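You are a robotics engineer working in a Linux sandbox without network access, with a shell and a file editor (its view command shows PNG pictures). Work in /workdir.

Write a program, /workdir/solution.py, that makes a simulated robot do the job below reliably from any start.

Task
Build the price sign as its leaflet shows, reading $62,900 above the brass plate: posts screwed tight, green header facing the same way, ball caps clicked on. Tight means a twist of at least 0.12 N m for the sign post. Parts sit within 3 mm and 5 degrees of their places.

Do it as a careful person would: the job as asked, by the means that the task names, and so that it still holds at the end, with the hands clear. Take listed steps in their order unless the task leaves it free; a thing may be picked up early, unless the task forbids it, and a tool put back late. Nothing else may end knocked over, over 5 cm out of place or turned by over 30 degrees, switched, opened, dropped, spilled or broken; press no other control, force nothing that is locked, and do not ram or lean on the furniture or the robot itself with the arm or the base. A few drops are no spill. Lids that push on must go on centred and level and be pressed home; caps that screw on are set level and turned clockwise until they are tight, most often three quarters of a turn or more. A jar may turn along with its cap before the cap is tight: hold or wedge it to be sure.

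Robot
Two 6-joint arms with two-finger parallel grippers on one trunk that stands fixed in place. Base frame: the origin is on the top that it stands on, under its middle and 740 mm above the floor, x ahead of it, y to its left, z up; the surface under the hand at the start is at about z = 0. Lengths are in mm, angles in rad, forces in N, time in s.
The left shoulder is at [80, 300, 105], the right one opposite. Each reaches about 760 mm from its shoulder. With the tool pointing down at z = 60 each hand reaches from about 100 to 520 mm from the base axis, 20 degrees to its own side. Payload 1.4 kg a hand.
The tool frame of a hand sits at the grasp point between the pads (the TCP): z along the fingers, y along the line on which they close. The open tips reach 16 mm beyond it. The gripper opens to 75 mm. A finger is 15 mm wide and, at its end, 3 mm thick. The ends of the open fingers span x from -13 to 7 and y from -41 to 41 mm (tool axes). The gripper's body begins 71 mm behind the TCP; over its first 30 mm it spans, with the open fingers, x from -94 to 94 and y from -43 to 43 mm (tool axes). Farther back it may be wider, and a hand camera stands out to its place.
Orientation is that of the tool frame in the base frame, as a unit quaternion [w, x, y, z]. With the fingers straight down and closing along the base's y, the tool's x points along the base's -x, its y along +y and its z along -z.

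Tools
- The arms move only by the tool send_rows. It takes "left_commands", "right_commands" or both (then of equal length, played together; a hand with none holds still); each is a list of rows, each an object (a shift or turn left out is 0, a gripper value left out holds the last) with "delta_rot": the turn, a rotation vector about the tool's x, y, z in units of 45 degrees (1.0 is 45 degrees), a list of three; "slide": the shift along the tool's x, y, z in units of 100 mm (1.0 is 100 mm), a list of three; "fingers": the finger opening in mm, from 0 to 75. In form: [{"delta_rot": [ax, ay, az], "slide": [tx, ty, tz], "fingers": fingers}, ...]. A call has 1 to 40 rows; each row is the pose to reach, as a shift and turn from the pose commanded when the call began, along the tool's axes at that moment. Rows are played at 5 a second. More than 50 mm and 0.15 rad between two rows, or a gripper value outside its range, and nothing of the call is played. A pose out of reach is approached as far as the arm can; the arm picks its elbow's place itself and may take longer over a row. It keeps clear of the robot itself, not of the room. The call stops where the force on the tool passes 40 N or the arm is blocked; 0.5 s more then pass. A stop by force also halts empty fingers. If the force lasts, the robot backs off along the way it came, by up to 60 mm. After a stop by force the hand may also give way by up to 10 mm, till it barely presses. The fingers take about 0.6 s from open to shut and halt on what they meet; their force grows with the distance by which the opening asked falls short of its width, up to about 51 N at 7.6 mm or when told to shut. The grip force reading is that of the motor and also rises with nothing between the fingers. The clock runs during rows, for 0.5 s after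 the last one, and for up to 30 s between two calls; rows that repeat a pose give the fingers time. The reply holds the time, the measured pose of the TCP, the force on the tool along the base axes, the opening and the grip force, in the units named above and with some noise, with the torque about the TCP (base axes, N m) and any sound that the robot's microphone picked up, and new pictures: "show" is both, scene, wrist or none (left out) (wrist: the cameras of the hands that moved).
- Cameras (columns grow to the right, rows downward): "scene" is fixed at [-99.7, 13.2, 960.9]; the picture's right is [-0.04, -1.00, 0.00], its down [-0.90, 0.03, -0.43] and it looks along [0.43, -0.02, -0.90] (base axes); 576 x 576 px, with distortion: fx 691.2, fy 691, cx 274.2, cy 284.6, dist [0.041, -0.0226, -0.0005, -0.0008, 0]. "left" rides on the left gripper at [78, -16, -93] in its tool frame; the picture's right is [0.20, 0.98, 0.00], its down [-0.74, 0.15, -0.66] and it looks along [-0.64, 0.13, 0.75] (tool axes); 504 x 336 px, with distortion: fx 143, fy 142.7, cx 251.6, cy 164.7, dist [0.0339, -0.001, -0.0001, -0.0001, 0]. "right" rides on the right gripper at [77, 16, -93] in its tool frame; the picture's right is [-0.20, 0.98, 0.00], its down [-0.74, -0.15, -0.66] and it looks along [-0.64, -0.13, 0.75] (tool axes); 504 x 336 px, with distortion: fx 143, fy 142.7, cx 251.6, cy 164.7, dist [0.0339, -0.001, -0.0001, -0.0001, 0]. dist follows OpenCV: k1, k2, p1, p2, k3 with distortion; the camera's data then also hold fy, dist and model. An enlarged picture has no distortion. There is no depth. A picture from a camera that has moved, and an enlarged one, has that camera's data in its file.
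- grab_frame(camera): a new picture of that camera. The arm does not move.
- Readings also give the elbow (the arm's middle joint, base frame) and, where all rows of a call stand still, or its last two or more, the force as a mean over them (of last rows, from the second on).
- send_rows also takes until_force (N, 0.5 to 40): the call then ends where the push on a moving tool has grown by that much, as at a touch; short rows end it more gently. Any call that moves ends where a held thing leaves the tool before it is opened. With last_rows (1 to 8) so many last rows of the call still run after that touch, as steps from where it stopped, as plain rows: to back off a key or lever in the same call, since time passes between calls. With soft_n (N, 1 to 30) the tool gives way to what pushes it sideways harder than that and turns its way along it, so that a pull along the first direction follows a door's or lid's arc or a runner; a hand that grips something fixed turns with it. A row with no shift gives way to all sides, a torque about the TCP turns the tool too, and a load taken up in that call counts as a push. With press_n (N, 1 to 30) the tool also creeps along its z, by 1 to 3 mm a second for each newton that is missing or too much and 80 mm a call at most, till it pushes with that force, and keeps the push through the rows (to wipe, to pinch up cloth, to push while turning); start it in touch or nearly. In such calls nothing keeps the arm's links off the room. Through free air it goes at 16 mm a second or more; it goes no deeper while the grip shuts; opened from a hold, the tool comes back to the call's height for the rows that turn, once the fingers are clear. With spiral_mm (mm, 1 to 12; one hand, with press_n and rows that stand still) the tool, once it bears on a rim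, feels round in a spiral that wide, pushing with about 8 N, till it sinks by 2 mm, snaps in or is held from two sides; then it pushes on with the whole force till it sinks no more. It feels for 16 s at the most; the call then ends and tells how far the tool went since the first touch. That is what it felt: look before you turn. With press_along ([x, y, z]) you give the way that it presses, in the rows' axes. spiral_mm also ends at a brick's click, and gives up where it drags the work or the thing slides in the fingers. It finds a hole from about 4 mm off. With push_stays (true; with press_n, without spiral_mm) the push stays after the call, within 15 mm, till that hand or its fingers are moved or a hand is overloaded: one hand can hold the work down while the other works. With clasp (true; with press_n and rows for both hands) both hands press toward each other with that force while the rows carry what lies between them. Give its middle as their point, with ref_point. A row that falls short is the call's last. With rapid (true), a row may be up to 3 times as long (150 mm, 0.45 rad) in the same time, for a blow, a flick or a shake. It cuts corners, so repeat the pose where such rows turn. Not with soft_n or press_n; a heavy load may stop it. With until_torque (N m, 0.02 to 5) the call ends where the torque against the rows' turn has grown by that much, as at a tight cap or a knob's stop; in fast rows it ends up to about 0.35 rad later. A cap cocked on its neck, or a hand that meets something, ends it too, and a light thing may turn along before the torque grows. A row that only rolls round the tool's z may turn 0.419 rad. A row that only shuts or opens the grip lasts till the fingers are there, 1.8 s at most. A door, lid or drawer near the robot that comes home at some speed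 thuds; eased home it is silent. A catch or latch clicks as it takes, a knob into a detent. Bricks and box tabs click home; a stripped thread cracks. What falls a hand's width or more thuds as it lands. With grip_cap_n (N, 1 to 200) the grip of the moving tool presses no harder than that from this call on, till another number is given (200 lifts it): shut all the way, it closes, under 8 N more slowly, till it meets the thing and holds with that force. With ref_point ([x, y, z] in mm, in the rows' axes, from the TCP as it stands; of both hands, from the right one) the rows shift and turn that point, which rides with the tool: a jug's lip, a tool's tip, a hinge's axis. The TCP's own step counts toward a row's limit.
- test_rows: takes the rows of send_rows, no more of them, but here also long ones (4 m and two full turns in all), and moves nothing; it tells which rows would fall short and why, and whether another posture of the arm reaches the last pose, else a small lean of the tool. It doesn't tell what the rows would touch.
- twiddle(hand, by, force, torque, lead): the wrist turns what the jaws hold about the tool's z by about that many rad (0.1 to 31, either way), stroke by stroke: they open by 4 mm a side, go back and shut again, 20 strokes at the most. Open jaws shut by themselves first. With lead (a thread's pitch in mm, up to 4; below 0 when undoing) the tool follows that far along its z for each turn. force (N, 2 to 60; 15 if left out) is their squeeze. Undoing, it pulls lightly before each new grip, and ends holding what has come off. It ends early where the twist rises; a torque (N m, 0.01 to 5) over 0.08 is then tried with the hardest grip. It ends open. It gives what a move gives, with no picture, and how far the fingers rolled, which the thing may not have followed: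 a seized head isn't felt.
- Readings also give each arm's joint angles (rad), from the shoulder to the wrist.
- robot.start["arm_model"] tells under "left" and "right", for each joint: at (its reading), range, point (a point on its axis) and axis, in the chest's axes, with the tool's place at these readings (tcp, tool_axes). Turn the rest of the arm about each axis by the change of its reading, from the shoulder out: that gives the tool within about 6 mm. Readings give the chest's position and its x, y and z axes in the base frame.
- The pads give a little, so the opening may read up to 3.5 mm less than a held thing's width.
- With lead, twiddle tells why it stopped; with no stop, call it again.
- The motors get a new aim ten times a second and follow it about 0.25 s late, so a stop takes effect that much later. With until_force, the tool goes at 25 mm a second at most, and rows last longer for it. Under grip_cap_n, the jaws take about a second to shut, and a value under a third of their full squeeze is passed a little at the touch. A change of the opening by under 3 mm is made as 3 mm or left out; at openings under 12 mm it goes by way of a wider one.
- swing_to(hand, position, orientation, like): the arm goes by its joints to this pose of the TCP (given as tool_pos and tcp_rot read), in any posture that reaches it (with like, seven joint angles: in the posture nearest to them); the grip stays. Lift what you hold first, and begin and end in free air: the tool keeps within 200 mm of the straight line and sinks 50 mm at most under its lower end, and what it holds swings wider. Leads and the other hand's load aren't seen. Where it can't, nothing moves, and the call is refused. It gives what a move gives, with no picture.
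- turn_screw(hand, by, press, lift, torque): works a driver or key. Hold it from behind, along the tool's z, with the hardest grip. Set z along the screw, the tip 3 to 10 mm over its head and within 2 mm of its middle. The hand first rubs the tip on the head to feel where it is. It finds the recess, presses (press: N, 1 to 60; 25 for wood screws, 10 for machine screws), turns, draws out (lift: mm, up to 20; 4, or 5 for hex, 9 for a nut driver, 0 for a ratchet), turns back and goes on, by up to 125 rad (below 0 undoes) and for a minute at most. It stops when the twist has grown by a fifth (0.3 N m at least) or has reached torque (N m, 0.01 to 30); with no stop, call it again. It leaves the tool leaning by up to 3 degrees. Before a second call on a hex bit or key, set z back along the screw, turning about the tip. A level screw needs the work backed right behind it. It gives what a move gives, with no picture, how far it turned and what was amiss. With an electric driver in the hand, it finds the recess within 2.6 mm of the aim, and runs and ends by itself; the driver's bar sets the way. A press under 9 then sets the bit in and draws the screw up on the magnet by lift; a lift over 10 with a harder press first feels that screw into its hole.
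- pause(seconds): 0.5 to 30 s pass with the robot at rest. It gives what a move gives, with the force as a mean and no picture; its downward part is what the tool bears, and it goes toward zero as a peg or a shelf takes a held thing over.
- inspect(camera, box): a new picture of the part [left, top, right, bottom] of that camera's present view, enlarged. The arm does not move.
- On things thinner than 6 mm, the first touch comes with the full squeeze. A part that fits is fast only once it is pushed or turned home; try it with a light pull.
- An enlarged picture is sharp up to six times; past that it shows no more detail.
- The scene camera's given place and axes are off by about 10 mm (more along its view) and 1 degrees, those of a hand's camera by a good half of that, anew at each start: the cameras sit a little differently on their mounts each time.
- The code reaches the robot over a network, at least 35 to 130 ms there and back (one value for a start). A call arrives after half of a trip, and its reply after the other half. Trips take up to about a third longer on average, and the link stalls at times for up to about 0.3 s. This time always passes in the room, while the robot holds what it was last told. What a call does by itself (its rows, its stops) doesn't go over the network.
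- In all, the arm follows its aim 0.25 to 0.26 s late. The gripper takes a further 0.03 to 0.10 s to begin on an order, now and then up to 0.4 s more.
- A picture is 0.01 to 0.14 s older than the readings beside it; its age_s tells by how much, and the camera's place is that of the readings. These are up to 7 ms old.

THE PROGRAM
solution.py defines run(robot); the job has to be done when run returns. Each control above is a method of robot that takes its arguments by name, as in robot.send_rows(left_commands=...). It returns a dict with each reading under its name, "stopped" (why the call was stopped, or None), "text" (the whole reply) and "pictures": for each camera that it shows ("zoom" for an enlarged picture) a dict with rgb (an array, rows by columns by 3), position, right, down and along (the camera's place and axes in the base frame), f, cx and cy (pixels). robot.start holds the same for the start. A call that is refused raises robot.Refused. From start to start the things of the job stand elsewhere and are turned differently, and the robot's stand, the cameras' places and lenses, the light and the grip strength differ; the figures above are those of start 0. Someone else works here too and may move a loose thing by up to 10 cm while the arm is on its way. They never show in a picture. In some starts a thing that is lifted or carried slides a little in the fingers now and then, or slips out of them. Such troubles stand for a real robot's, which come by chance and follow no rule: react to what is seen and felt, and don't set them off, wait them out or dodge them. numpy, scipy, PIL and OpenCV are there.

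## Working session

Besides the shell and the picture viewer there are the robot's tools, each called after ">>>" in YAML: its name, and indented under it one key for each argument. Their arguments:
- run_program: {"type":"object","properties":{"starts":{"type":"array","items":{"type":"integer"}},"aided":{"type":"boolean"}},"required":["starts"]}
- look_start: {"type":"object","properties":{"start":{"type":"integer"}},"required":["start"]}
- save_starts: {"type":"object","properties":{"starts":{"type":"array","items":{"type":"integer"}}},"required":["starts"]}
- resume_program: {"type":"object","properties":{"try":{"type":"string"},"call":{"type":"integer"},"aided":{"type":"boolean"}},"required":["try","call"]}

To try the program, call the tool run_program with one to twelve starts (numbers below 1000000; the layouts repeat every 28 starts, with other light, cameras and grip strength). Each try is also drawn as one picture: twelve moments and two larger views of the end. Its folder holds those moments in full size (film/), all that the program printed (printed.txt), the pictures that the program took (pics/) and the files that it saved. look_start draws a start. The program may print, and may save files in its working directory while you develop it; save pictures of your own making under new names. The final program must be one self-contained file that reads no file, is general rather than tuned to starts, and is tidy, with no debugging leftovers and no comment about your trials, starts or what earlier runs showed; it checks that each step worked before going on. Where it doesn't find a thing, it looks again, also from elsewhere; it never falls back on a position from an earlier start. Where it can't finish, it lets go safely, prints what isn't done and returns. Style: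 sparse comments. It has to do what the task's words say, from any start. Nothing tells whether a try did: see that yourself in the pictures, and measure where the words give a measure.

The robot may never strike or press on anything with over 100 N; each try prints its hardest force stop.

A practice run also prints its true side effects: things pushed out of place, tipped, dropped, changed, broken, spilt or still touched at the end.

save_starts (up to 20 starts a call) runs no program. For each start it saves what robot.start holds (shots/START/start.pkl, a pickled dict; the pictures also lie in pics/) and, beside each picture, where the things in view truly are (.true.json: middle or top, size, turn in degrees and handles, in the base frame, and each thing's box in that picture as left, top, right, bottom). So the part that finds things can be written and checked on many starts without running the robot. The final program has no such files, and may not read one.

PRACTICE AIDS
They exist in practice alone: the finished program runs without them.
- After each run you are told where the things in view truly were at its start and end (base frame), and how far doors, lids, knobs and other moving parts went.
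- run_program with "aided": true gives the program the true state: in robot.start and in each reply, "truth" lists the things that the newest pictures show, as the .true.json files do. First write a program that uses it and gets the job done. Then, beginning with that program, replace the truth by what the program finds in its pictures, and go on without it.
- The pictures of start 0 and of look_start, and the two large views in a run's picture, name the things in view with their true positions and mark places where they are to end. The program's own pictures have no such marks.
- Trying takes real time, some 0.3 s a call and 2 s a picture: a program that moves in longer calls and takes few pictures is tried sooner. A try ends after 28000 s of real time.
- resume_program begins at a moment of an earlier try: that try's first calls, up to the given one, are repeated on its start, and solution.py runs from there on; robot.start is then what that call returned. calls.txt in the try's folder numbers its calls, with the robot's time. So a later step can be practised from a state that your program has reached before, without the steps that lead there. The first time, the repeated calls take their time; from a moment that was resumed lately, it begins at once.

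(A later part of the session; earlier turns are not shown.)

```bash
cd /workdir; cat src/g_bench.py
```

```text
# ---------------------------------------------------------------- finding the things

Guess = namedtuple("Guess", "kind holder pose merit pic")
AROUND = np.r_[np.eye(3), -np.eye(3)]


class Trouble(Exception):
    """A step did not work out."""


class Bench:
    """The cameras, the arms and the things on the table."""

    def __init__(self, robot):
        self.robot, self.belief, self.dice = robot, Belief(), np.random.default_rng(0)
        self.arms = [Arm(robot, self.belief, side) for side in ("left", "right")]
        self.scene = Camera(self.belief, "scene", robot.start["pictures"]["scene"])
        self.plinth, self.rack, self.leaflet, self.header = (
            Thing(self.belief, kind) for kind in (PLINTH, RACK, LEAFLET, HEADER))
        self.posts, self.caps, self.tiles = ([Thing(self.belief, kind) for _ in range(count)]
                                             for kind, count in ((POST, 2), (CAP, 2), (TILE, 8)))
        for k, tile in enumerate(self.tiles):
            tile.attach(self.rack, rack_slot(k), IN_SLOT)
        self.sides, self.viewpoints = (-320, 320), [Frame(self.belief) for _ in range(4)]
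        self.things = [self.leaflet, self.plinth, self.rack, self.header, *self.posts, *self.caps, *self.tiles]

    def other(self, arm):
        return self.arms[arm is self.arms[0]]

    def located(self):
        return [thing for thing in self.things if thing.located]

    def landmarks(self, wide):
        """The things that tell a hand's camera where it is; a wide view also uses the loose ones."""
        built = [part for part in (*self.posts, self.header) if part.parent is self.plinth]
        loose = [part for part in (self.header, *self.posts, *self.caps) if wide and part.parent is self.belief]
        return [self.plinth, self.rack, *built, *loose]

    def blockers(self):
        return self.located() + [part for arm in self.arms for part in (arm, *arm.fingers.values())]

    def shoot(self, camera, reply=None):
        if not reply or camera.name not in reply["pictures"]:
            reply = self.robot.grab_frame(camera=camera.name)
        return Picture(reply["pictures"][camera.name], camera)

    def zoom(self, camera, pts, most=6., border=1.15):
        """An enlarged picture that takes in the points."""
        size = camera.lens.size
        px = np.clip(camera.lens.pixels(pts), 0, size)
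        half = size * np.clip((border * np.ptp(px, axis=0) / size).max(), 1 / most, 0.99) / 2
        middle = np.clip((px.min(0) + px.max(0)) / 2, half, size - half)
        corners = np.r_[middle - half, middle + half].round().astype(int)
        return Picture(self.robot.inspect(camera=camera.name, box=corners.tolist())["pictures"]["zoom"], camera)

    def pin(self, pic):
        """Keep a picture's place when the hand that took it moves on."""
        frame = self.viewpoints.pop(0)
        frame.attach(self.belief, pic.pose, doubts(0.7, 0.7, 0.7, 0.2, 0.2, 0.2))
        self.viewpoints.append(frame)
        pic.frame = frame

    def observe(self, pictures, things, doubt=None):
        things = [thing for thing in dict.fromkeys(things) if thing.located]
        shares = self.belief.observe(pictures, things, self.blockers(), doubt)
        snap(pictures, things, self)  #dbg
        return shares

    def freedom(self, thing):
        """How a thing may have shifted on the table or in the fingers."""
        if thing.parent is self.belief:
            return on_table(7, 2 + 100 / thing.shape.radius)
        return ROLLING if thing.kind is CAP else SLIDING

    def check(self, pictures, things, landmarks=()):
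        """Like observe, but loose things whose outline fits badly are tried again from other poses nearby."""
        belief, before = self.belief, self.belief.state()
        shares = self.observe(pictures, [*things, *landmarks])
        doubtful = [t for t in things if shares.get(t, 1) < 0.65 and (t.parent is belief or t.parent in self.arms)]
        if not doubtful:
            return shares
        belief.restore(before)
        self.observe(pictures, [thing for thing in (*things, *landmarks) if thing not in doubtful])
        for thing in doubtful:
            shares[thing] = self.realign(pictures, thing)
        snap(pictures, things, self)  #dbg
        return shares

    def realign(self, pictures, thing):
        """Fit a thing from several poses; the farther a firmly held one would have slid, the better it has to fit."""
        belief, held = self.belief, thing.parent in self.arms
        base, pts, trials = belief.state(), apply(thing.rel, thing.shape.pts), []
        for reach in (0, 0.01, 0.7, 0.7, 1, 1, 1.5, 1.5, 2, 2)[:10 if held else 4]:
            belief.restore(base)
            thing.loosen(self.freedom(thing) * (reach > 0))
            nudge = np.zeros(len(belief.x))
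            nudge[thing.at] = reach * self.freedom(thing) * self.dice.normal(size=6)
            share = belief.observe(pictures, [thing], self.blockers(), nudge=nudge).get(thing, 0)
            slide = norm(apply(thing.rel, thing.shape.pts) - pts, axis=1).max() * (held and thing.kind is not CAP)
            trials.append((share - (reach > 0) * (0.15 * (share < 0.75) + 0.025 * slide), share, belief.state()))
            if trials[-1][0] > 0.7:
                break
        _, share, state = max(trials, key=lambda trial: trial[0])
        belief.restore(state if share > SEEN else base)
        log("  RETRIED", thing.name, round(share, 2), [round(float(trial[1]), 2) for trial in trials], norm(apply(thing.rel, thing.shape.pts) - pts, axis=1).max().round(1))  #dbg
        return share

    def settle(self, shape, T):
        """How a thing that would rest at T on the bare table rests on what stands there."""
        centre = apply(T, shape.centre)
        pts, tilt = apply(T, shape.on_edges(2, 3)) - centre, np.zeros(3)
        near = [(solid, thing.pose) for thing in self.located() for solid, _ in thing.shape.solids
                if thing is not self.leaflet
                and solid.distance(apply(inv(thing.pose), centre[None]))[0] < shape.radius]

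        def ground(spots):
            return np.max([np.zeros(spots.shape[:-1])] + [solid.heights(place, spots) for solid, place in near], 0)

        if centre[2] > 15 or not ground(pts + centre).any():
            return shift(z=ground(centre)) @ T
        for step in (15, 5, 1.5):
            tilts = tilt + step * DEG * np.array(list(itertools.product(range(-3, 4), range(-3, 4), [0])))
            turned = pts @ Rotation.from_rotvec(-tilts).as_matrix()
            levels = (ground(turned + centre) - turned[..., 2]).max(1)
            tilt = tilts[levels.argmin()]
        return pose(rot(tilt), (*centre[:2], levels.min())) @ shift(*-centre) @ T

    def hidden(self, eye, pts, but):
        return np.any([b.hides(b.pose, eye, pts) for b in self.blockers() if b not in but], 0)

    def unexplained(self, pic, but):
        """A mask of the pixels that show free table within the job's area, things not yet located, or those in but."""
        grid = np.mgrid[4:pic.size[1]:8, 4:pic.size[0]:8][::-1].transpose(1, 2, 0)
        level, depth = (30, 45) if self.leaflet in but else (0, -12)
        spots = pic.on_plane(grid.reshape(-1, 2), level)
        free = (spots[:, 0] > -30) & (norm(spots, axis=1) < 1100)
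        if self.leaflet.located:
            x, y, _ = apply(inv(self.leaflet.pose), spots).T
            free &= (y < np.where(np.abs(x) < 260, depth, 45)) & (np.abs(spots[:, 1]) < 520)
        for part in self.arms:
            free &= ~part.hides(part.pose, pic.pose[:3, 3], spots)
        free = cv2.resize(free.reshape(grid.shape[:2]).astype(np.uint8), None, fx=8, fy=8, interpolation=cv2.INTER_NEAREST)
        free = window(free, (0, 0), pic.size) > 0
        for thing in self.located():
            if thing not in but:
                free &= cv2.dilate(pic.mask(thing.shape, thing.pose), np.ones((5, 5))) == 0
        return free

    def votes(self, pic, kind, but=None, material=None):
        """For each pixel, from -1 to 1, how much it speaks for a thing of that kind."""
        if kind is TILE:
            stroke = int(2.5 * pic.f[0] / pic.pose[2, 3]) * 2 + 1
            blank = cv2.morphologyEx(pic.rgb, cv2.MORPH_CLOSE, np.ones((stroke, stroke)))
            light = np.maximum(pic.likeness("paper", blank), ramp(blank.mean(-1) / (pic.rgb.mean(-1) + 4), 1.4, 1.8))
            for holder in (self.plinth, self.rack):
                if holder.located:
                    light = np.maximum(light, cv2.erode(pic.mask(holder.shape, holder.pose), np.ones((stroke, stroke))))
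            votes = (1.15 * light + 0.85) * pic.likeness("white", blank) - 1
            return (votes * self.unexplained(pic, (but, self.rack, self.plinth, *self.posts, *self.caps))).astype(np.float32)
        against = 0.5 if kind.round else 0.25 if kind is HEADER else 0.15
        votes = (pic.likeness(material or kind.shape.material) - against) / (1 - against)
        return (votes * self.unexplained(pic, (but, self.leaflet))).astype(np.float32)

    def forget_moved(self, pic):
        """Drop the places of things on the table, and of those that a hand missed, unless the scene camera sees them."""
        for thing in self.things[1:]:
            if not thing.located or thing.parent in self.arms or (thing.seen and thing.parent is not self.belief):
                continue
            if thing.shape.radius > 100 and thing.parent is self.belief:
                slid = best_overlap(pic, self.votes(pic, thing.kind, thing), thing.shape, thing.pose, 120)[2]
                log("slid", thing.name, (slid - thing.pose)[:3, 3].round(1))  #dbg
                if norm((slid - thing.pose)[:3, 3]) > 12:
                    thing.lose()
                    continue
            if self.check([self.zoom(self.scene, thing.points())], [thing]).get(thing, thing.seen) < SEEN:
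                thing.lose()
            thing.seen = True

    def search(self, pic):
        """Locate those missing things that the picture shows."""
        for thing in (self.leaflet, self.plinth, self.rack, self.header):
            if not thing.located:
                self.search_large(pic, thing)
        for group in (self.posts + self.caps, self.tiles):
            tried = []
            for _ in range(10):
                missing = [thing for thing in group if thing.parent is None]
                if not missing:
                    break
                spots = [px for px in patches(pic, self.votes(pic, missing[0].kind, None, "bright brass"), 90)
                         if all(norm(px - old) > 3 for old in tried) and self.plausible(pic.on_plane(px, 20), missing)]
                if not spots:
                    break
                tried.append(min(spots, key=lambda px: self.remoteness(pic.on_plane(px, 20), missing)))
                self.search_small(pic, tried[-1], missing)
        self.widen()

    def widen(self):
        """Let the job's area take in all things that were found."""
        across = np.vstack([thing.points() for thing in self.located() if not thing.site and thing.parent not in self.arms])[:, 1]
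        self.sides = min(self.sides[0], across.min() - 65), max(self.sides[1], across.max() + 65)

    @staticmethod
    def remoteness(spot, missing):
        return min(0 if thing.former_place is None else norm((thing.former_place - spot)[:2]) for thing in missing)

    def plausible(self, spot, missing):
        """Whether one of the missing things can have got to a spot; round ones roll far."""
        return abs(spot[1]) < 520 and 0 < spot[0] < 620 and (missing[0].kind.round or self.remoteness(spot, missing) < 280)

    def search_large(self, pic, thing):
        votes = self.votes(pic, thing.kind)
        trials = [best_pose(pic, votes, thing.shape, rest, px)
                  for px in patches(pic, votes, 1000)[:3] for rest in thing.kind.rests[:2]]
        for gain, fill, T in sorted(trials, key=lambda trial: -trial[0])[:2]:
            log("large", thing.name, round(gain), round(fill, 2), T[:3, 3].round(), round(yaw_of(T) / DEG))  #dbg
            if fill < 0.2:
                continue
            if T[:3, 0] @ thing.rel[:3, 0] < 0:
                T = T @ turn(Z, np.pi)
            thing.attach(self.belief, T, on_table(40, 4) + LEANING * (T[2, 2] < 0.9))
            if thing is self.leaflet:
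                thing.loosen(LEANING / 5)
                self.observe([pic], [thing], on_table(12, 2))
                return
            close = self.zoom(pic.camera, thing.points())
            if self.observe([close], [thing], doubts(4, 2, 2, 1, 0.7, 1)).get(thing, 0) > SEEN:
                self.read(close, thing)
                return
            thing.parent = None

    def search_small(self, pic, px, missing):
        spot = pic.on_plane(px, 30)
        close = self.zoom(pic.camera, spot + 55 * AROUND, most=6 if pic.camera is self.scene else 3)
        guesses = self.guesses(close, spot, [TILE] if missing[0].kind is TILE else [POST, CAP])
        self.adopt(missing, guesses, [close], self.blockers())

    def guesses(self, pic, spot, kinds, but=None):
        """Poses near a spot that would explain a close picture, each with its merit and what it rests on."""
        votes = self.votes(pic, kinds[0], but)
        trials = [(*best_pose(pic, votes, kind.shape, rest, pic.pixels(spot), kind is not HEADER and self.settle), kind, self.belief)
                  for kind in kinds for rest in kind.rests[:2 + (kind is TILE)]]
        for holder, slot in self.free_slots(self.rack, self.plinth, but=but) if TILE in kinds else ():
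            trials.append((*best_overlap(pic, votes, TILE.shape, holder.pose @ slot, 2)[:2], slot, TILE, holder))
        best = max(1, *(trial[0] for trial in trials))
        return [Guess(kind, holder, T, gain / best, pic) for gain, fill, T, kind, holder in trials
                if (gain > 0.25 * best if kind is TILE else fill > 0.25 and gain > best * (0.999 if len(kinds) > 1 else 0.6))]

    def adopt(self, missing, guesses, pictures, blockers):
        """Give one of the missing things the guessed pose whose outline fits best; of several pictures, two must agree."""
        belief, before, fits = self.belief, self.belief.state(), []
        for guess, leaning in itertools.product(guesses, (0, 1)):
            thing, loose = next((thing for thing in missing if thing.kind is guess.kind), None), guess.holder is belief
            if not thing or leaning and not (loose and thing.former_place is not None):
                continue
            trial, tilted = copy.copy(thing), 0.03 < np.abs(guess.pose[2, :3]).max() < 0.98
            doubt = on_table(40, 8) + LEANING * max(leaning, 0.2 * tilted) if loose else IN_SLOT
            trial.attach(guess.holder, guess.pose, doubt, apply(guess.pose, thing.shape.centre))
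            others, window = [blocker for blocker in blockers if blocker is not thing], doubts(1, 1, 1, 3, 3, 3)
            shares = [belief.observe([pic], [trial], others, window if pic is guess.pic else None).get(trial, 0)
                      for pic in sorted(pictures, key=lambda pic: pic is not guess.pic)]
            log("small", thing.name, leaning, round(guess.merit, 2), pictures.index(guess.pic), np.round(shares, 2), apply(trial.pose, thing.shape.centre).round(), trial.pose[2, :3].round(2), loose)  #dbg
            if min(sorted(shares)[-2:]) > SEEN and (not leaning or trial.points()[:, 2].min() > -4):
                score = np.mean(shares) + 0.2 * guess.merit - 0.4 * leaning / len(pictures) ** 2
                fits.append((score, thing, trial, belief.state()))
            belief.restore(before)
        if fits:
            _, thing, trial, state = max(fits, key=lambda fit: fit[0])
            thing.parent, thing.pivot, thing.rest, thing.sign = trial.parent, trial.pivot, trial.rest, None
            belief.restore(state)
            snap(pictures, [thing], self)  #dbg
            for pic in pictures:
                if not thing.sign:
                    self.read(pic, thing)
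        return bool(fits)

    def free_slots(self, *holders, but=None):
        slots = {self.rack: map(rack_slot, range(8)), self.plinth: map(plinth_slot, range(6))}
        return [(holder, slot) for holder in holders if holder.located for slot in slots[holder]
                if all(abs((tile.rel - slot)[0, 3]) > 20 for tile in self.tiles if tile.parent is holder and tile is not but)]

    def read(self, pic, thing):
        if thing.kind is TILE:
            self.read_tile(pic, thing)
        elif thing.kind is HEADER:
            self.read_header(pic, thing)

    @staticmethod
    def read_header(pic, header):
        """Tell the header's front, which bears light lettering, from its plain back."""
        for side in (np.eye(4), turn(Z, np.pi)):
            face = pic.face(header.pose @ side, (-73, 73), -4, (19, 38))
            if face is not None:
                dark, light = np.percentile(face.mean(-1), [20, 85])
                log("header text", light / dark)  #dbg
                if not 1.35 < light / dark < 2:
                    header.redefine(side if light > 1.5 * dark else side @ turn(Z, np.pi))
                    header.sign = HEADING
                return

    def shows_plate(self, pic):
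        face = pic.face(self.plinth.pose, (-45, 45), -36, (-4, 32), least=0.03)
        log("plate", face is not None and np.median(pic.likeness("plate", face), 1).max())  #dbg
        return face is not None and np.median(pic.likeness("plate", face), 1).max() > 0.3

    @staticmethod
    def read_tile(pic, tile):
        """Find a tile's sign, and with it its front and its top; one that lies on its face has its foot tapered."""
        middle, readings = shift(*tile.shape.centre), []
        flips = [np.eye(4), *(middle @ turn(axis, np.pi) @ inv(middle) for axis in (X, Y, Z))]
        for flip in flips:
            face = pic.face(tile.pose @ flip, (-21, 21), -4, (14, 66))
            if face is not None:
                readings.append((*read_glyph(face), flip))
        sign, fit, flip = max(readings, key=lambda reading: reading[1], default=(None, 0, None))
        if fit > 0.75:
            tile.sign = sign
            tile.redefine(flip)
        elif readings and abs(tile.pose[2, 1]) > 0.7:
            flips = [flip for flip in flips if (tile.pose @ flip)[2, 1] > 0]
            taper = end_taper(pic.face(tile.pose @ flips[0] @ turn(Z, np.pi), (-25, 25, 0.25), -4, (-3, 69, 0.25)))
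            log("  taper", taper)  #dbg
            if 0.8 < abs(taper) < 4:
                tile.redefine(flips[int(taper < 0)])
```

```bash
cd /workdir; cat src/h_plan.py
```

```text
# ---------------------------------------------------------------- planning

Site = namedtuple("Site", "anchor rel entry grasps settled", defaults=[None, None])
Hold = namedtuple("Hold", "cost spin out stages")
SLACK, CELL = 25, 12
CELLS = np.moveaxis(np.mgrid[-48:640:CELL, -600:601:CELL, 0:300:CELL], 0, -1)
PLACES = np.array([shift(x, y) for x in range(120, 481, 30) for y in range(-300, 301, 30)])
SPINS = np.array([turn(Z, angle * DEG) for angle in range(0, 360, 15)])


def level_spins(kind, T, grasp, slope=0.15):
    """The turns of a part about its axis that point the fingers down and, for a round one, keep their line level."""
    spins = SPINS if kind.round else SPINS[:1]
    tools = T @ spins @ grasp
    return spins[(np.abs(tools[:, 2, 1]) < (slope if kind.round else 1)) & (tools[:, 2, 2] < -0.05)]


def prices(holds):
    return {key: hold.cost for key, hold in holds.items()}


class Planner:
    """Chooses hands, grasps, viewpoints and routes that keep clear of everything."""

    def __init__(self, bench):
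        self.bench, self.dice, self.foreseen = bench, bench.dice, []

    def gaps(self, pts, ignore=(), slack=0):
        """How far points are from the located things and from the sides of the job's area."""
        things = [(thing.shape, thing.pose) for thing in self.bench.located() if thing not in ignore]
        side = np.minimum(self.bench.sides[1] - pts[:, 1], pts[:, 1] - self.bench.sides[0]) + 3 * slack
        gaps = np.minimum(np.maximum(side, pts[:, 2] - 75), np.maximum(side + 110, pts[:, 2] - 170))
        gaps = np.maximum(gaps, 190 - pts[:, 0])
        for shape, T in [(TRUNK, np.eye(4)), *things, *self.foreseen]:
            gaps = np.minimum(gaps, shape.distance(apply(inv(T), pts)) + slack / 6)
        return gaps

    def room(self, arm, q, gap, ignore=(), other_q=None, slack=0):
        """The least clearance of an arm and of what it holds, for each row of joint angles."""
        centres, radii = arm.balls(q, gap)
        own = arm.own_room(q, centres[:, radii < 45], radii[radii < 45])
        if arm.held and arm.held not in ignore:
            T = arm.forward(q)[0] @ arm.held.rel
            centres = np.concatenate([centres, arm.held.shape.skin @ T[:, :3, :3].transpose(0, 2, 1) + T[:, None, :3, 3]], 1)
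            radii = np.r_[radii, np.zeros(len(arm.held.shape.skin))]
        pts = centres.reshape(-1, 3)
        gaps = np.minimum(self.gaps(pts, [arm.held, *ignore], slack), pts[:, 2])
        other = self.bench.other(arm)
        balls, sizes = other.balls(other.q if other_q is None else other_q, other.gap)
        column = other.chain.points[0] * [(1, 1, 1), (1, 1, 0.3)]
        balls, sizes = np.r_[balls[sizes > 8], column], np.r_[sizes[sizes > 8], 50, 50]
        gaps = np.minimum(gaps, (cdist(pts, balls) - sizes).min(1) + slack)
        return np.minimum(2 * own + slack, (gaps.reshape(len(q), -1) - radii).min(1))

    def way_out(self, thing, T, entry):
        """Two shifts from a pose: up and out of its seat, then to where the thing can be carried off."""
        for height, aside in itertools.product(entry + np.arange(16, 100, 12), (0, -24, 24)):
            offset = height * Z + aside * unit(T[:3, 1] * (1, 1, 0))
            if self.gaps(apply(T, thing.shape.skin) + offset, [thing]).min() >= 13:
                break
        return height * Z, offset

    @staticmethod
    def strain(arm, tools):
        """Joint angles for tool poses, and a cost that grows toward the joints' limits and with the reach."""
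        q = arm.inverse(tools)
        margin, reach = arm.margin(q), norm(tools[..., :2, 3] - arm.chain.points[0, :2], axis=-1)
        cost = (2 * ramp(-margin, -0.25, 0) ** 2 + 4 * ramp(reach, 350, 750) ** 2 + 4 * ramp(-reach, -260, -60) ** 2
                + 0.5 * (q[..., 5] / 2) ** 2 + 0.5 * (q[..., 4] - np.pi / 2) ** 2)
        cost = cost + sum(5 * (np.abs(q - missed).max(-1) < 0.25) for missed in arm.missed)
        for barred in arm.barred:
            cost = np.where(np.abs(q - barred).max(-1) < 0.2, np.inf, cost)
        return q, np.where(margin > 0.05, cost, np.inf)

    @staticmethod
    def options(arm, thing, T, allowed, askew):
        """Each grasp, turn of a round thing and tool pose to try, with its cost; a lying cap may be taken askew."""
        slants = np.array([0, -16, 16, -32, 32, -45, 45] if askew and thing.kind is CAP and T[2, 2] < 0.5 else [0]) * DEG
        swings = [shift(z=BALL) @ turn(T[2, :3], slant) @ shift(z=-BALL) for slant in slants]
        for k in allowed:
            grasp, held = thing.kind.grasps[k], thing is arm.held and k == thing.grasp
            tool = inv(thing.rel) if held else grasp.pose
            for spin in level_spins(thing.kind, T, tool, 0.6 if held else 0.15):
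                for slant, swing in zip(slants, swings):
                    yield k, swing @ spin, T @ swing @ spin @ tool, grasp.cost + 14 * abs(slant), grasp.gap, held

    def holds(self, thing, T, entry, allowed=None, askew=False, slack=0):
        """For each arm and grasp, the cheapest way to hold a thing at T and to lift it from there.

        With slack, the hand may graze things and come closer to the robot, which checks that itself.
        """
        found, out = {}, self.way_out(thing, T, entry)
        for arm in self.bench.arms:
            if not (options := list(self.options(arm, thing, T, allowed or usual_grasps(thing.kind), askew))):
                continue
            ks, spins, tools, cost, gaps, held = map(np.array, zip(*options))
            stages = [shift(*offset) @ tools for offset in (-min(entry, 12) * Z, 0 * Z, *out)]
            q, strain = self.strain(arm, np.stack([*stages, self.above(arm, tools, apply(T, thing.shape.pts))], 1))
            cost, room = cost + strain.max(1) + slack / 4, np.zeros((len(q), 4))
            if (rows := np.isfinite(cost)).any():
                room[rows] = self.room(arm, q[rows, 1:].reshape(-1, 6), gaps[rows].repeat(4), [thing],
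                                       self.bench.other(arm).rest, slack).reshape(-1, 4)
            clear = (room[:, 0] > 1 - 5 * held) & (room[:, 1:] > [3, 6, 6]).all(1)
            cost += 3 * ramp(-room[:, 1:].min(1), -25, 0) ** 2
            for row in np.flatnonzero(clear)[np.argsort(cost[clear])]:
                found.setdefault((arm, int(ks[row])), Hold(cost[row], spins[row], out, q[row, 1:]))
        return found

    def pickups(self, thing):
        """The best holds on a thing where it is."""
        loose = thing.parent is self.bench.belief
        place = thing, thing.pose, 0 if loose else 12, loose and range(len(thing.kind.grasps)), True
        holds = self.holds(*place, SLACK) | self.holds(*place)
        return dict(sorted(holds.items(), key=lambda item: item[1].cost)[:50])

    def clearing(self, arm):
        """Joint angles that hold a thing, tilted as it is, just above a roomy place."""
        T = shift(*-arm.held.pose[:2, 3], 40 - arm.held.points()[:, 2].min()) @ arm.pose
        q, cost = self.strain(arm, np.concatenate([PLACES @ turn(Z, yaw) @ T for yaw in np.arange(0, 6, 0.5)]))
        best = np.argsort(cost)[:600]
        return q[best[np.nanargmin(cost[best] - self.room(arm, q[best], arm.gap))]]

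    @staticmethod
    def lifted(arm, tools, offsets, most=25):
        """Tool poses shifted by offsets; they lean outward where the joints need it."""
        across = unit(np.cross(tools[:, :3, 3] - arm.chain.points[0], Z))
        tries = np.array([tools for _ in range(0, most, 8)])
        tries[..., :3, 3] += offsets
        for lean, poses in zip(range(0, most, 8), tries):
            poses[:, :3, :3] = Rotation.from_rotvec(across * lean * DEG).as_matrix() @ tools[:, :3, :3]
        return tries[np.minimum(arm.margin(arm.inverse(tries)), 0.08).round(2).argmax(0), np.arange(len(tools))]

    def above(self, arm, tools, pts):
        """Tool poses drawn up, square to their closing lines, from a thing with these points."""
        batch = tools.reshape(-1, 4, 4)
        up = unit(Z - batch[:, :3, 1] * batch[:, 2:3, 1])
        return self.lifted(arm, batch, up * (pts[:, 2].max() + ABOVE - batch[:, 2:3, 3])).reshape(tools.shape)

    def raised(self, arm, q, height):
        higher = arm.inverse(self.lifted(arm, arm.forward([q])[0], height * Z, 70)[0])
        return higher if arm.margin(higher) > 0.04 else q

    def route(self, arm, goal, gap, margin=22):
        """Joint angles that lead clear to the goal."""
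        start = arm.q
        ends = self.room(arm, np.array([start, goal]), gap)

        def rate(path):
            q = np.vstack([np.linspace(a, b, int(np.abs(b - a).max() / 0.04) + 2) for a, b in zip(path, path[1:])])
            T, points, axes = arm.forward(q)
            steps = norm(np.diff(T[:, :3, 3], axis=0), axis=1) + 40 * norm(np.diff(q, axis=0), axis=1)
            way = np.r_[0, np.cumsum(steps)]
            need = np.minimum(margin, np.minimum(ends[0] + 0.12 * way, ends[1] + 0.12 * way[::-1]) - 2.5)
            ahead = ((points[:, 4] - points[:, 0]) * np.cross(axes[:, 1], Z)).sum(1)
            room = np.where(ahead > min(60, *ahead[[0, -1]] - 10), self.room(arm, q, gap), -99)
            risk = 3 * ramp(-room, -50, 0) + 2 * ramp(-T[:, 2, 3], -170, -90)
            return max(0, (need - room).max()), steps @ (1 + risk[1:]), room.min()

        lifts = [[self.raised(arm, q, max(least, level - arm.forward(q)[0][2, 3]))
                  for least, level in ((0, 0), (0, 130), (25, 170), (50, 210), (90, 260))] for q in (start, goal)]
        rated = [(rate(path), path) for path in ([start, *pair, goal] for pair in zip(*lifts))]
        wanted = 0 if any(score[0] == 0 for score, _ in rated) else 3
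        for _ in range(400):
            if sum(score[0] == 0 for score, _ in rated) >= wanted:
                break
            a, b = (self.dice.choice(options) for options in lifts)
            via = a + self.dice.uniform() * (b - a) + self.dice.normal(0, 0.35, 6)
            via = self.raised(arm, via, self.dice.uniform(0, 120))
            if arm.margin(via) > 0.04:
                rated.append((rate([start, a, via, b, goal]), [start, a, via, b, goal]))
        (lack, _, least), path = min(rated, key=lambda entry: entry[0])
        log("  route", len(path), len(rated), "lack", round(lack, 1), "ends", ends.round(1))  #dbg
        if lack and least < min(margin / 4, ends.min() - 5):
            arm.barred.append(goal)
            raise Trouble("there is no clear way for the arm")
        return path

    def vantage(self, arm, pts, facing=Z, near=130, margin=40, but=()):
        """Joint angles from which the hand's camera sees points well, from the side that they face."""
        middle, count = pts.mean(0), 12000
        away = unit(self.dice.normal(size=(count, 3)) + Z + facing)
        eye = middle + away * self.dice.uniform(near, near + 300, (count, 1))
        right = unit(np.cross(away, self.dice.normal(size=(count, 3))))
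        cameras = np.tile(np.eye(4), (count, 1, 1))
        cameras[:, :3] = np.stack([right, np.cross(-away, right), -away, eye], -1)
        cameras = cameras @ turn(X, -22 * DEG)
        seen = (pts - eye[:, None]) @ cameras[:, :3, :3]
        x, y = (seen[..., :2] / np.maximum(seen[..., 2:], 1)).transpose(2, 0, 1)
        q = arm.inverse(cameras @ inv(arm.camera.rel))
        good = ((np.abs(x) < 1.3) & (y > -0.95) & (y < -0.08)).all(1) & (away @ facing > 0.18) & (arm.margin(q) > 0.1)
        cost = norm(eye - middle, axis=1) / np.maximum(away @ facing, 0.01) ** 0.7 + 25 * norm(q - arm.q, axis=1)
        best = np.flatnonzero(good)[np.argsort(cost[good])][:2000]
        for k in best[self.room(arm, q[best], arm.gap) > margin] if len(best) else ():
            if not self.bench.hidden(eye[k], pts, [arm, *arm.fingers.values(), *but]).any() and arm.reaches(q[k]):
                return q[k]
        return None


class Transfer:
    """Plans the way of a thing to a site, through relays where it is set down and taken anew.

    A key is an arm and a grasp. The cost of each key at each relay is guessed at first, and worked out
    once the cheapest way leads through that relay.
    """

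    def __init__(self, planner, thing):
        self.planner, self.thing, self.keys = planner, thing, []
        self.free = np.minimum(planner.gaps(CELLS.reshape(-1, 3), [thing]).reshape(CELLS.shape[:3]), CELLS[..., 2])
        self.groups = list(self.relays())
        self.sites = [site for _, _, sites, _ in self.groups for site in sites]
        self.tolls = np.concatenate([tolls for *_, tolls in self.groups])
        self.marks = np.array([(site.anchor.pose @ site.rel)[:3] * [60, 60, 60, 1] for site in self.sites]).reshape(-1, 12)
        self.costs = np.zeros((2, len(self.sites), 0))

    def relays(self):
        """Groups of relays: their places, the thing's stances there when let go and at rest, their sites and tolls."""
        bench, kind = self.planner.bench, self.thing.kind
        if kind is TILE:
            sites = [Site(rack, slot @ spin, 11) for rack, slot in bench.free_slots(bench.rack) for spin in SPINS[::12]]
            places = np.array([site.anchor.pose @ site.rel for site in sites]).reshape(-1, 4, 4)
            yield places, [np.eye(4)] * 2, sites, np.full(len(sites), 3)
        for stance, rest, toll in stances(kind):
            spins = SPINS[:1] if kind.round and rest[2, 2] > 0.9 else SPINS if kind is HEADER else SPINS[::2]
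            places = (PLACES[:, None] @ spins).reshape(-1, 4, 4)
            skin = apply(stance, self.thing.shape.skin[::3]) @ places[:, :3, :3].transpose(0, 2, 1) + places[:, None, :3, 3]
            free = self.planner.gaps(skin.reshape(-1, 3), [self.thing]).reshape(len(places), -1)
            free = np.minimum(free, 345 - np.abs(skin[..., 1])).min(1)
            places, cramped = places[free > 14], ramp(-free[free > 14], -25 if kind is HEADER else -60, 0)
            sites = [Site(bench.belief, place @ stance, 0, None, place @ rest) for place in places]
            yield places, [stance, rest], sites, 3 + toll + 3 * cramped

    def guess(self, key, places, stance):
        arm, grasp = key[0], self.thing.kind.grasps[key[1]]
        tools = (stance @ level_spins(self.thing.kind, stance, grasp.pose) @ grasp.pose)
        centres, radii = arm.tool_balls(grasp.gap)
        tools = tools[(tools[:, 2, :3] @ centres.T + tools[:, 2, 3:] - radii).min(1, initial=99) > 0]
        if not len(tools) or not len(places):
            return np.full(len(places), np.inf)
        q, cost = self.planner.strain(arm, shift(z=8) @ places[:, None] @ tools[::len(tools) // 9 + 1])
        centres, radii = arm.balls(q[np.isfinite(cost)], grasp.gap)
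        cells = np.rint((centres[:, radii > 12] - CELLS[0, 0, 0]) / CELL).astype(int)
        room = self.free.ravel()[np.ravel_multi_index(np.moveaxis(cells, -1, 0), self.free.shape, "clip")]
        cost[np.isfinite(cost)] += np.where((room > radii[radii > 12]).all(1), 0, np.inf)
        return grasp.cost + cost.min(1)

    def enrol(self, keys):
        for key in keys:
            if key not in self.keys:
                columns = []
                for places, (stance, rest), _, _ in self.groups:
                    come = self.guess(key, places, stance)
                    columns.append([come, come if np.allclose(stance, rest) else self.guess(key, places, rest)])
                self.keys.append(key)
                self.costs = np.dstack([self.costs, np.hstack(columns)])

    def row(self, prices):
        return np.array([prices.get(key, np.inf) for key in self.keys])

    def work_out(self, relay, others):
        """The holds that set the thing down at a relay; keys that fail there get dearer at similar ones among others."""
        site, allowed = self.sites[relay], sorted({k for _, k in self.keys})
        come = go = self.planner.holds(self.thing, site.anchor.pose @ site.rel, site.entry, allowed)
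        if site.settled is not None and not np.allclose(site.settled, site.rel):
            go = self.planner.holds(self.thing, site.settled, 0)
        costs = np.array([self.row(prices(come)), self.row(prices(go))])
        similar = others & (norm(self.marks - self.marks[relay], axis=1) < 70)
        self.costs[:, similar] += 2 * (np.isinf(costs) & np.isfinite(self.costs[:, relay]))[:, None]
        self.costs[:, relay] = costs
        return come

    def search(self, starts, ends, direct):
        """The key to go on with, its first relay and the hold there (None if it needs none); None if there is no way."""
        self.enrol([*starts, *itertools.product(self.planner.bench.arms, usual_grasps(self.thing.kind))])
        (come, go), goal, known, guessed = self.costs, self.row(ends), {}, np.ones(len(self.sites), bool)
        while len(self.sites):
            tolls, value = self.tolls + np.where(guessed, 1.5 if len(known) < 80 else np.inf, 0), goal
            for _ in range(4):
                through = come + ((go + value).min(1) + tolls)[:, None]
                value = np.minimum(goal, through.min(0))
            totals = self.row(starts) + (value if direct else through.min(0))
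            if np.isinf(totals.min()):
                break
            key, column, way = self.keys[totals.argmin()], totals.argmin(), []
            while value[column] < goal[column] or not (direct or way):
                way.append(through[:, column].argmin())
                column = (go[way[-1]] + value).argmin()
            if not guessed[way].any():
                log("  way", round(totals.min()), len(way), "relays;", len(known), "worked out")  #dbg
                return (key, self.sites[way[0]], known[way[0]][key]) if way else (key, None, None)
            relay = way[guessed[way].argmax()]
            guessed[relay] = False
            known[relay] = self.work_out(relay, guessed)
        return None

    def onward(self, site, starts, direct=True):
        """The best of the keys starts to go on with, and the site and hold that it leads to next."""
        seat = self.thing, site.anchor.pose @ site.rel, site.entry, site.grasps
        ends = self.planner.holds(*seat) or self.planner.holds(*seat, slack=SLACK)
        totals = {key: starts[key] + ends[key].cost for key in starts if key in ends and direct}
        key, relay, hold = min(totals, key=totals.get, default=None), None, None
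        if starts and ends and totals.get(key, np.inf) > 6 + min(starts.values()):
            key, relay, hold = self.search(starts, prices(ends), direct) or (key, None, None)
        return key and (key, relay or site, hold or ends[key])

    def aside(self, key):
        """A relay for a thing held in that way, as search gives it."""
        return self.search({key: 0}, dict.fromkeys(itertools.product(self.planner.bench.arms, usual_grasps(self.thing.kind)), 0), False)
```

```bash
cd /workdir; sed -n 1,330p src/i_job.py
```

```text
# ---------------------------------------------------------------- looking and handling

TAPS = 20


class Landing:
    """The way of a held thing down to its site."""

    def __init__(self, arm, site, spin):
        self.arm, self.thing, self.site, self.spin = arm, arm.held, site, spin

    def seat(self):
        return self.site.anchor.pose @ self.site.rel @ self.spin

    def tool(self, x=0., y=0., z=0., yaw=0.):
        """The tool's pose that holds the thing so far off its seat."""
        return shift(x, y, z) @ self.seat() @ turn(Z, yaw) @ inv(self.thing.rel)

    def offset(self):
        return np.r_[(self.thing.pose - self.seat())[:3, 3], yaw_of(inv(self.seat()) @ self.thing.pose)]

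    def descend(self, force, x=0., y=0., yaw=0., depth=4):
        """Go down till the thing bears with that force; returns how high above its seat it stays."""
        self.arm.move(self.tool(x, y, -depth, yaw), step=2.5, until_force=force)
        return self.height()

    def tap(self, x, y, yaw):
        """Lift the thing a little and set it down softly elsewhere."""
        level = self.offset()[2]
        rows = [self.arm.row_to(self.tool(x, y, level + z, yaw)) for z in (6, 6, 6, 6, 3, 0.5, -2)]
        self.arm.send(between(np.eye(4), rows[0], 40) + rows[1:], bearing=True)

    def sinks_to(self, slack):
        """Press lightly; tells whether the thing is then down to slack above its seat."""
        self.arm.press(self.thing.pose[:3, 3], 6)
        return self.height() <= slack or self.arm.snapped

    def height(self):
        if self.arm.lost_hold():
            raise Trouble(f"the {self.thing.name} slipped from the fingers")
        log("  left", (self.offset() * [1, 1, 1, 57.3]).round(2), (self.arm.pose[:3, :3].T @ np.r_[self.offset()[:2], 0]).round(1))  #dbg
        return self.offset()[2]

    def strayed(self):
        return norm(self.offset()[:2]) > (5 if self.thing.kind.round else 12)

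    def feel(self, slack, dice):
        """Tap on the likeliest places of the opening in turn, till the thing is down to slack above its seat."""
        lever = self.thing.shape.pts[:, 0].max()
        guesses = dice.normal(size=(800, 3)) * [1.5, 1.5, 0 if self.thing.kind.round else 0.8]
        odds, near = np.ones(len(guesses)), np.exp(-cdist(guesses, guesses, "sqeuclidean") / 1.5)
        for _ in range(TAPS):
            odds *= 1 - 0.85 * np.exp(-((guesses - self.offset()[[0, 1, 3]] * [1, 1, lever]) ** 2).sum(1) / 1.3)
            self.tap(*guesses[(near @ odds).argmax()] / [1, 1, lever])
            if self.sinks_to(slack):
                return not self.strayed()
        return False


class Hands:
    """Looking, picking up and setting down."""

    def __init__(self, robot):
        self.bench = Bench(robot)
        self.planner = Planner(self.bench)

    def travel(self, arm, goal, fingers=None, margin=22, **options):
        if np.isnan(goal).any():
            raise Trouble(f"the place is out of the {arm.name} arm's reach")
        path = self.planner.route(arm, goal, max(arm.gap, fingers or 0), margin)
        reply = arm.follow(path, fingers=fingers, **options)
        if reply["stopped"]:
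            raise Trouble(f"the {arm.name} arm was stopped: {reply['stopped']}")
        return reply

    def go(self, arm, T, step=12, **options):
        reply = arm.move(T, step, **options)
        log("  err", (arm.pose - T)[:3, 3].round(2), (rotvec(inv(T) @ arm.pose) / DEG).round(2))  #dbg
        if reply["stopped"]:
            raise Trouble(f"the {arm.name} hand was stopped: {reply['stopped']}")
        if fell_short(reply) and norm((arm.pose - T)[:3, 3]) > 3:
            arm.barred.append(arm.inverse(T))
            raise Trouble(f"the {arm.name} arm fell short")

    def park(self, arm):
        if np.abs(arm.q - arm.rest).max() > 0.15:
            self.travel(arm, arm.rest)

    def wake(self):
        """Find each hand camera's place from its view of the fingers, and clear the scene camera's view."""
        for arm in self.bench.arms:
            self.look_at_fingers(arm)
            arm.follow([arm.q, self.planner.raised(arm, arm.q, 45), self.planner.raised(arm, arm.q, 130), arm.rest])

    def look_at_fingers(self, arm):
        fingers = list(arm.fingers.values())
        self.bench.observe([self.bench.zoom(arm.camera, np.vstack([f.points() for f in fingers]), border=1.4)], fingers)

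    def look(self, arm, things, pts=None, reply=None):
        """Update things with the hand's camera, in a zoom on pts or in the whole view; tells which are amiss."""
        bench = self.bench
        pic = bench.shoot(arm.camera, reply) if pts is None else bench.zoom(arm.camera, pts, most=3)
        shares = bench.check([pic], things, bench.landmarks(pts is None))
        return pic, [thing for thing in things if shares.get(thing, 1) < SEEN]

    def view(self, arm, things, pts, facing, but=()):
        """Go to where the hand's camera sees points from the side that they face, and take a close picture."""
        self.park(self.bench.other(arm))
        q = self.planner.vantage(arm, pts, facing, but=[*things, *but])
        if q is None:
            return None
        self.look(arm, [], reply=self.travel(arm, q, 55, margin=40, show="wrist"))
        return self.look(arm, things, pts)[0]

    def calibrate(self, arm):
        """Learn how an arm truly stands beside its readings, from overhead views of the plinth and the rack."""
        bench, wanted = self.bench, 3
        self.park(bench.other(arm))
        arm.doubt(0.5)
        for thing, near in zip([bench.plinth, bench.rack] * 3, (280, 230, 170, 300, 220, 250)):
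            q = self.planner.vantage(arm, thing.points(), near=near, margin=60, but=bench.things)
            if q is None:
                continue
            pic = bench.shoot(arm.camera, self.travel(arm, q, margin=50, show="wrist"))
            before = bench.belief.state()
            if bench.observe([pic], bench.landmarks(True)).get(thing, 0) < 0.6:
                bench.belief.restore(before)
            elif not (wanted := wanted - 1):
                return

    def arms_for(self, pts):
        return sorted(self.bench.arms, key=lambda arm: norm(arm.chain.points[0] - pts.mean(0)))

    def examine(self, thing):
        """Fit a thing anew that has turned up after it was lost, till close views from two sides agree."""
        bench, spot = self.bench, apply(thing.pose, thing.shape.centre)
        pts = apply(thing.pose, thing.shape.pts + 18 * np.sign(thing.shape.pts - thing.shape.centre))
        for arm in bench.arms:
            self.park(arm)
        pictures = [bench.zoom(bench.scene, pts)]
        guesses = bench.guesses(pictures[0], spot, [thing.kind], thing)
        for side in (X, Y, -Y, -X):
            views = (self.view(arm, [], pts, unit(Z + 0.7 * side), bench.things) for arm in self.arms_for(pts) if not arm.held)
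            if pic := next(filter(None, views), None):
                guesses += bench.guesses(pic, spot, [thing.kind], thing)
                bench.pin(pic)
                pictures.append(pic)
                if bench.adopt([thing], guesses, pictures, bench.located()):
                    return
        if len(pictures) > 1:
            thing.parent = thing.sign = None

    def seek(self, pic):
        lost = [thing for thing in self.bench.things if thing.kind.grasps and thing.former_place is not None and not thing.parent]
        self.bench.search(pic)
        for thing in lost:
            if thing.located:
                self.examine(thing)

    def survey(self):
        """Bring the places of all things up to date: from the scene camera, and from the hands where that fails."""
        bench = self.bench
        for arm in bench.arms:
            self.park(arm)
        pic = bench.shoot(bench.scene)
        bench.forget_moved(pic)
        self.seek(pic)
        lost = [thing.former_place[:2] for thing in bench.things if not thing.located and thing.former_place is not None]
        for x, y in 2 * lost + [(x, y) for y in (330, 110, -110, -330) for x in (160, 400)]:
            if all(thing.located for thing in bench.things[1:]):
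                return
            pts = np.array([x, y, 20.]) + 70 * np.array([X, Y, -X, -Y])
            arm = self.arms_for(pts)[0]
            self.park(bench.other(arm))
            q = self.planner.vantage(arm, pts, near=200, margin=90, but=bench.things)
            if q is not None:
                self.seek(self.look(arm, [], reply=self.travel(arm, q, margin=90, show="wrist"))[0])

    def read(self, things):
        """Read the faces of things that stand or lie together, from either side."""
        bench = self.bench
        for side, rank in itertools.product((1, -1), (0, 1)):
            things = [thing for thing in things if thing.located and thing.sign is None]
            if not things:
                return
            pts = np.vstack([apply(thing.pose, [(x, 0, z) for x in (-21, 21) for z in (14, 66)]) for thing in things])
            arm, facing = self.arms_for(pts)[rank], -side * things[0].pose[:3, 1]
            if facing[2] > -0.5 and not arm.held and (pic := self.view(arm, things, pts, facing, bench.tiles)):
                for thing in things:
                    bench.read(pic, thing)
                self.look_at_fingers(arm)

    def find_plate(self):
        """Make the plinth's front the side that bears the brass plate."""
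        bench, plinth = self.bench, self.bench.plinth

        def plate():
            return apply(plinth.pose, [(x, -36, z) for x in (-50, 50) for z in (10, 24)])

        if bench.shows_plate(bench.zoom(bench.scene, plate())):
            return
        plain = []
        for side in ("far", "near"):
            plinth.redefine(turn(Z, np.pi))
            views = (self.view(arm, [plinth], plate(), -plinth.pose[:3, 1]) for arm in self.arms_for(plate()))
            if pic := next(filter(None, views), None):
                if bench.shows_plate(pic):
                    return
                plain.append(side)
        if len(plain) != 1:
            raise Trouble("the brass plate was not found")
        if plain == ["near"]:
            plinth.redefine(turn(Z, np.pi))

    def surround(self, thing, arm, k, hold):
        """Bring the open fingers round a thing."""
        thing.grasp, grasp = k, thing.kind.grasps[k]
        log("PICK", thing.name, thing.sign, arm.name, k, thing.pose[:3, 3].round(1))  #dbg

        def goal():
            return thing.pose @ hold.spin @ grasp.pose

        def above():
            return self.planner.above(arm, goal(), thing.points())

        reply = self.travel(arm, arm.inverse(above()), grasp.gap, show="wrist")
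        if thing.parent is self.bench.belief:
            thing.loosen(on_table(1, 30 / thing.shape.radius))
        amiss = self.look(arm, [thing], reply=reply)[1]
        self.go(arm, above())
        if self.look(arm, [thing], thing.points())[1] and amiss:
            thing.seen = False
            raise Trouble(f"the {thing.name} is not where it was")
        self.go(arm, goal(), 8, until_force=15)
        self.look(arm, [thing], thing.points())
        self.go(arm, goal())

    def close_on(self, thing, arm):
        grasp = thing.kind.grasps[thing.grasp]
        arm.grip(0, grip_cap_n=200)
        if not grasp.width - 4.5 < arm.gap < grasp.width + 2:
            arm.grip(grasp.gap)
            raise Trouble(f"the fingers did not close on the {thing.name}")

    def leave(self, thing, arm):
        """Open the fingers, lift the hand and look back at a thing."""
        arm.grip(thing.kind.grasps[thing.grasp].gap)
        arm.move(self.planner.above(arm, arm.pose, thing.points()), 12)
        thing.seen = not self.look(arm, [thing], thing.points())[1]

    def pick(self, thing, arm, k, hold):
        grasp = thing.kind.grasps[k]
        arm.missed.append(hold.stages[0])
        self.surround(thing, arm, k, hold)
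        self.close_on(thing, arm)
        arm.missed.pop()
        for hand in self.bench.arms:
            hand.snapped = False
        rel = squeezed(inv(arm.pose) @ thing.pose @ hold.spin, grasp) @ inv(hold.spin)
        thing.attach(arm, rel, ROLLING / 3 if thing.kind is CAP else GRIPPED, grasp.back * Z)
        arm.held, thing.site, start = thing, None, arm.pose
        self.go(arm, shift(*hold.out[0]) @ start, 8)
        if hold.out[1][:2].any():
            self.go(arm, shift(*hold.out[1]) @ start)
        if thing.kind is CAP:
            self.look(arm, [thing], thing.points())

    def put(self, arm, site, hold, fit):
        bench, thing, landing = self.bench, arm.held, Landing(arm, site, hold.spin)
        log("PUT", thing.name, arm.name, landing.seat()[:3, 3].round(1))  #dbg
        watched = [thing] + [site.anchor] * (site.anchor is not bench.belief)

        def look():
            return self.look(arm, watched, np.r_[thing.points(), apply(landing.seat(), thing.shape.pts)])[1]

        reply = self.travel(arm, arm.inverse(landing.tool(*hold.out[1])), show="wrist")
        amiss = self.look(arm, watched, reply=reply)[1]
        self.go(arm, landing.tool(*hold.out[1]))
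        if hold.out[1][:2].any():
            self.go(arm, landing.tool(*hold.out[0]))
        if site.anchor in look() and site.anchor in amiss:
            raise Trouble(f"the {site.anchor.name} is not where it was")
        for _ in range(2):
            for height in (8, 3.5):
                self.go(arm, landing.tool(z=site.entry + height), hold=1)
                look()
            seated = fit(landing)
            if site.anchor is not bench.belief:
                site.anchor.loosen(on_table(1, 0.3))
            if seated:
                look()
                if arm.snapped or not site.entry or landing.height() < site.entry - 2 and not landing.strayed():
                    break
            self.go(arm, shift(z=site.entry + 10 - landing.height()) @ arm.pose, 6)
            thing.loosen(bench.freedom(thing) / 2)
            look()
        else:
            raise Trouble(f"the {thing.name} would not go into its place")
        log("  rel", untwist(inv(landing.seat()) @ thing.pose).round(2))  #dbg
        if site.entry:
            seat = shift(z=max(0, landing.height() - 1)) @ site.rel @ hold.spin
            thing.attach(site.anchor, seat, IN_SLOT + doubts(0, 0, 1, 0, 0, 0))
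        else:
            thing.attach(bench.belief, shift(*landing.offset()[:2]) @ site.settled @ hold.spin, on_table(1.5, 2))
        arm.held, thing.site = None, site
        self.leave(thing, arm)

    def lower(self, landing, slack=6.5):
        """Lower the held thing, feeling for the opening if it stops short; tells whether it went down."""
        if not landing.site.entry:
            return landing.sinks_to(np.inf)
        if landing.descend(6) > slack and not landing.feel(slack, self.planner.dice):
            return False
        return landing.descend(8, *landing.offset()[[0, 1, 3]]) < slack + 3

    @staticmethod
    def attainable(arm, *holds):
        """Ask the robot about the poses that holds go through, and bar those that it cannot take."""
        blocked = [q for hold in holds for q in hold.stages if not arm.reaches(q)]
        arm.barred += blocked
        log("BARRED" if blocked else "", blocked)  #dbg
        return not blocked

    def identify(self, thing, sign):
        """Read a thing anew that was lost; one that lies on its face has to wait till it stands."""
        if thing.sign != sign:
            self.read([thing])
        if thing.sign != sign and (thing.sign or abs(thing.pose[2, 2]) > 0.7):
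```

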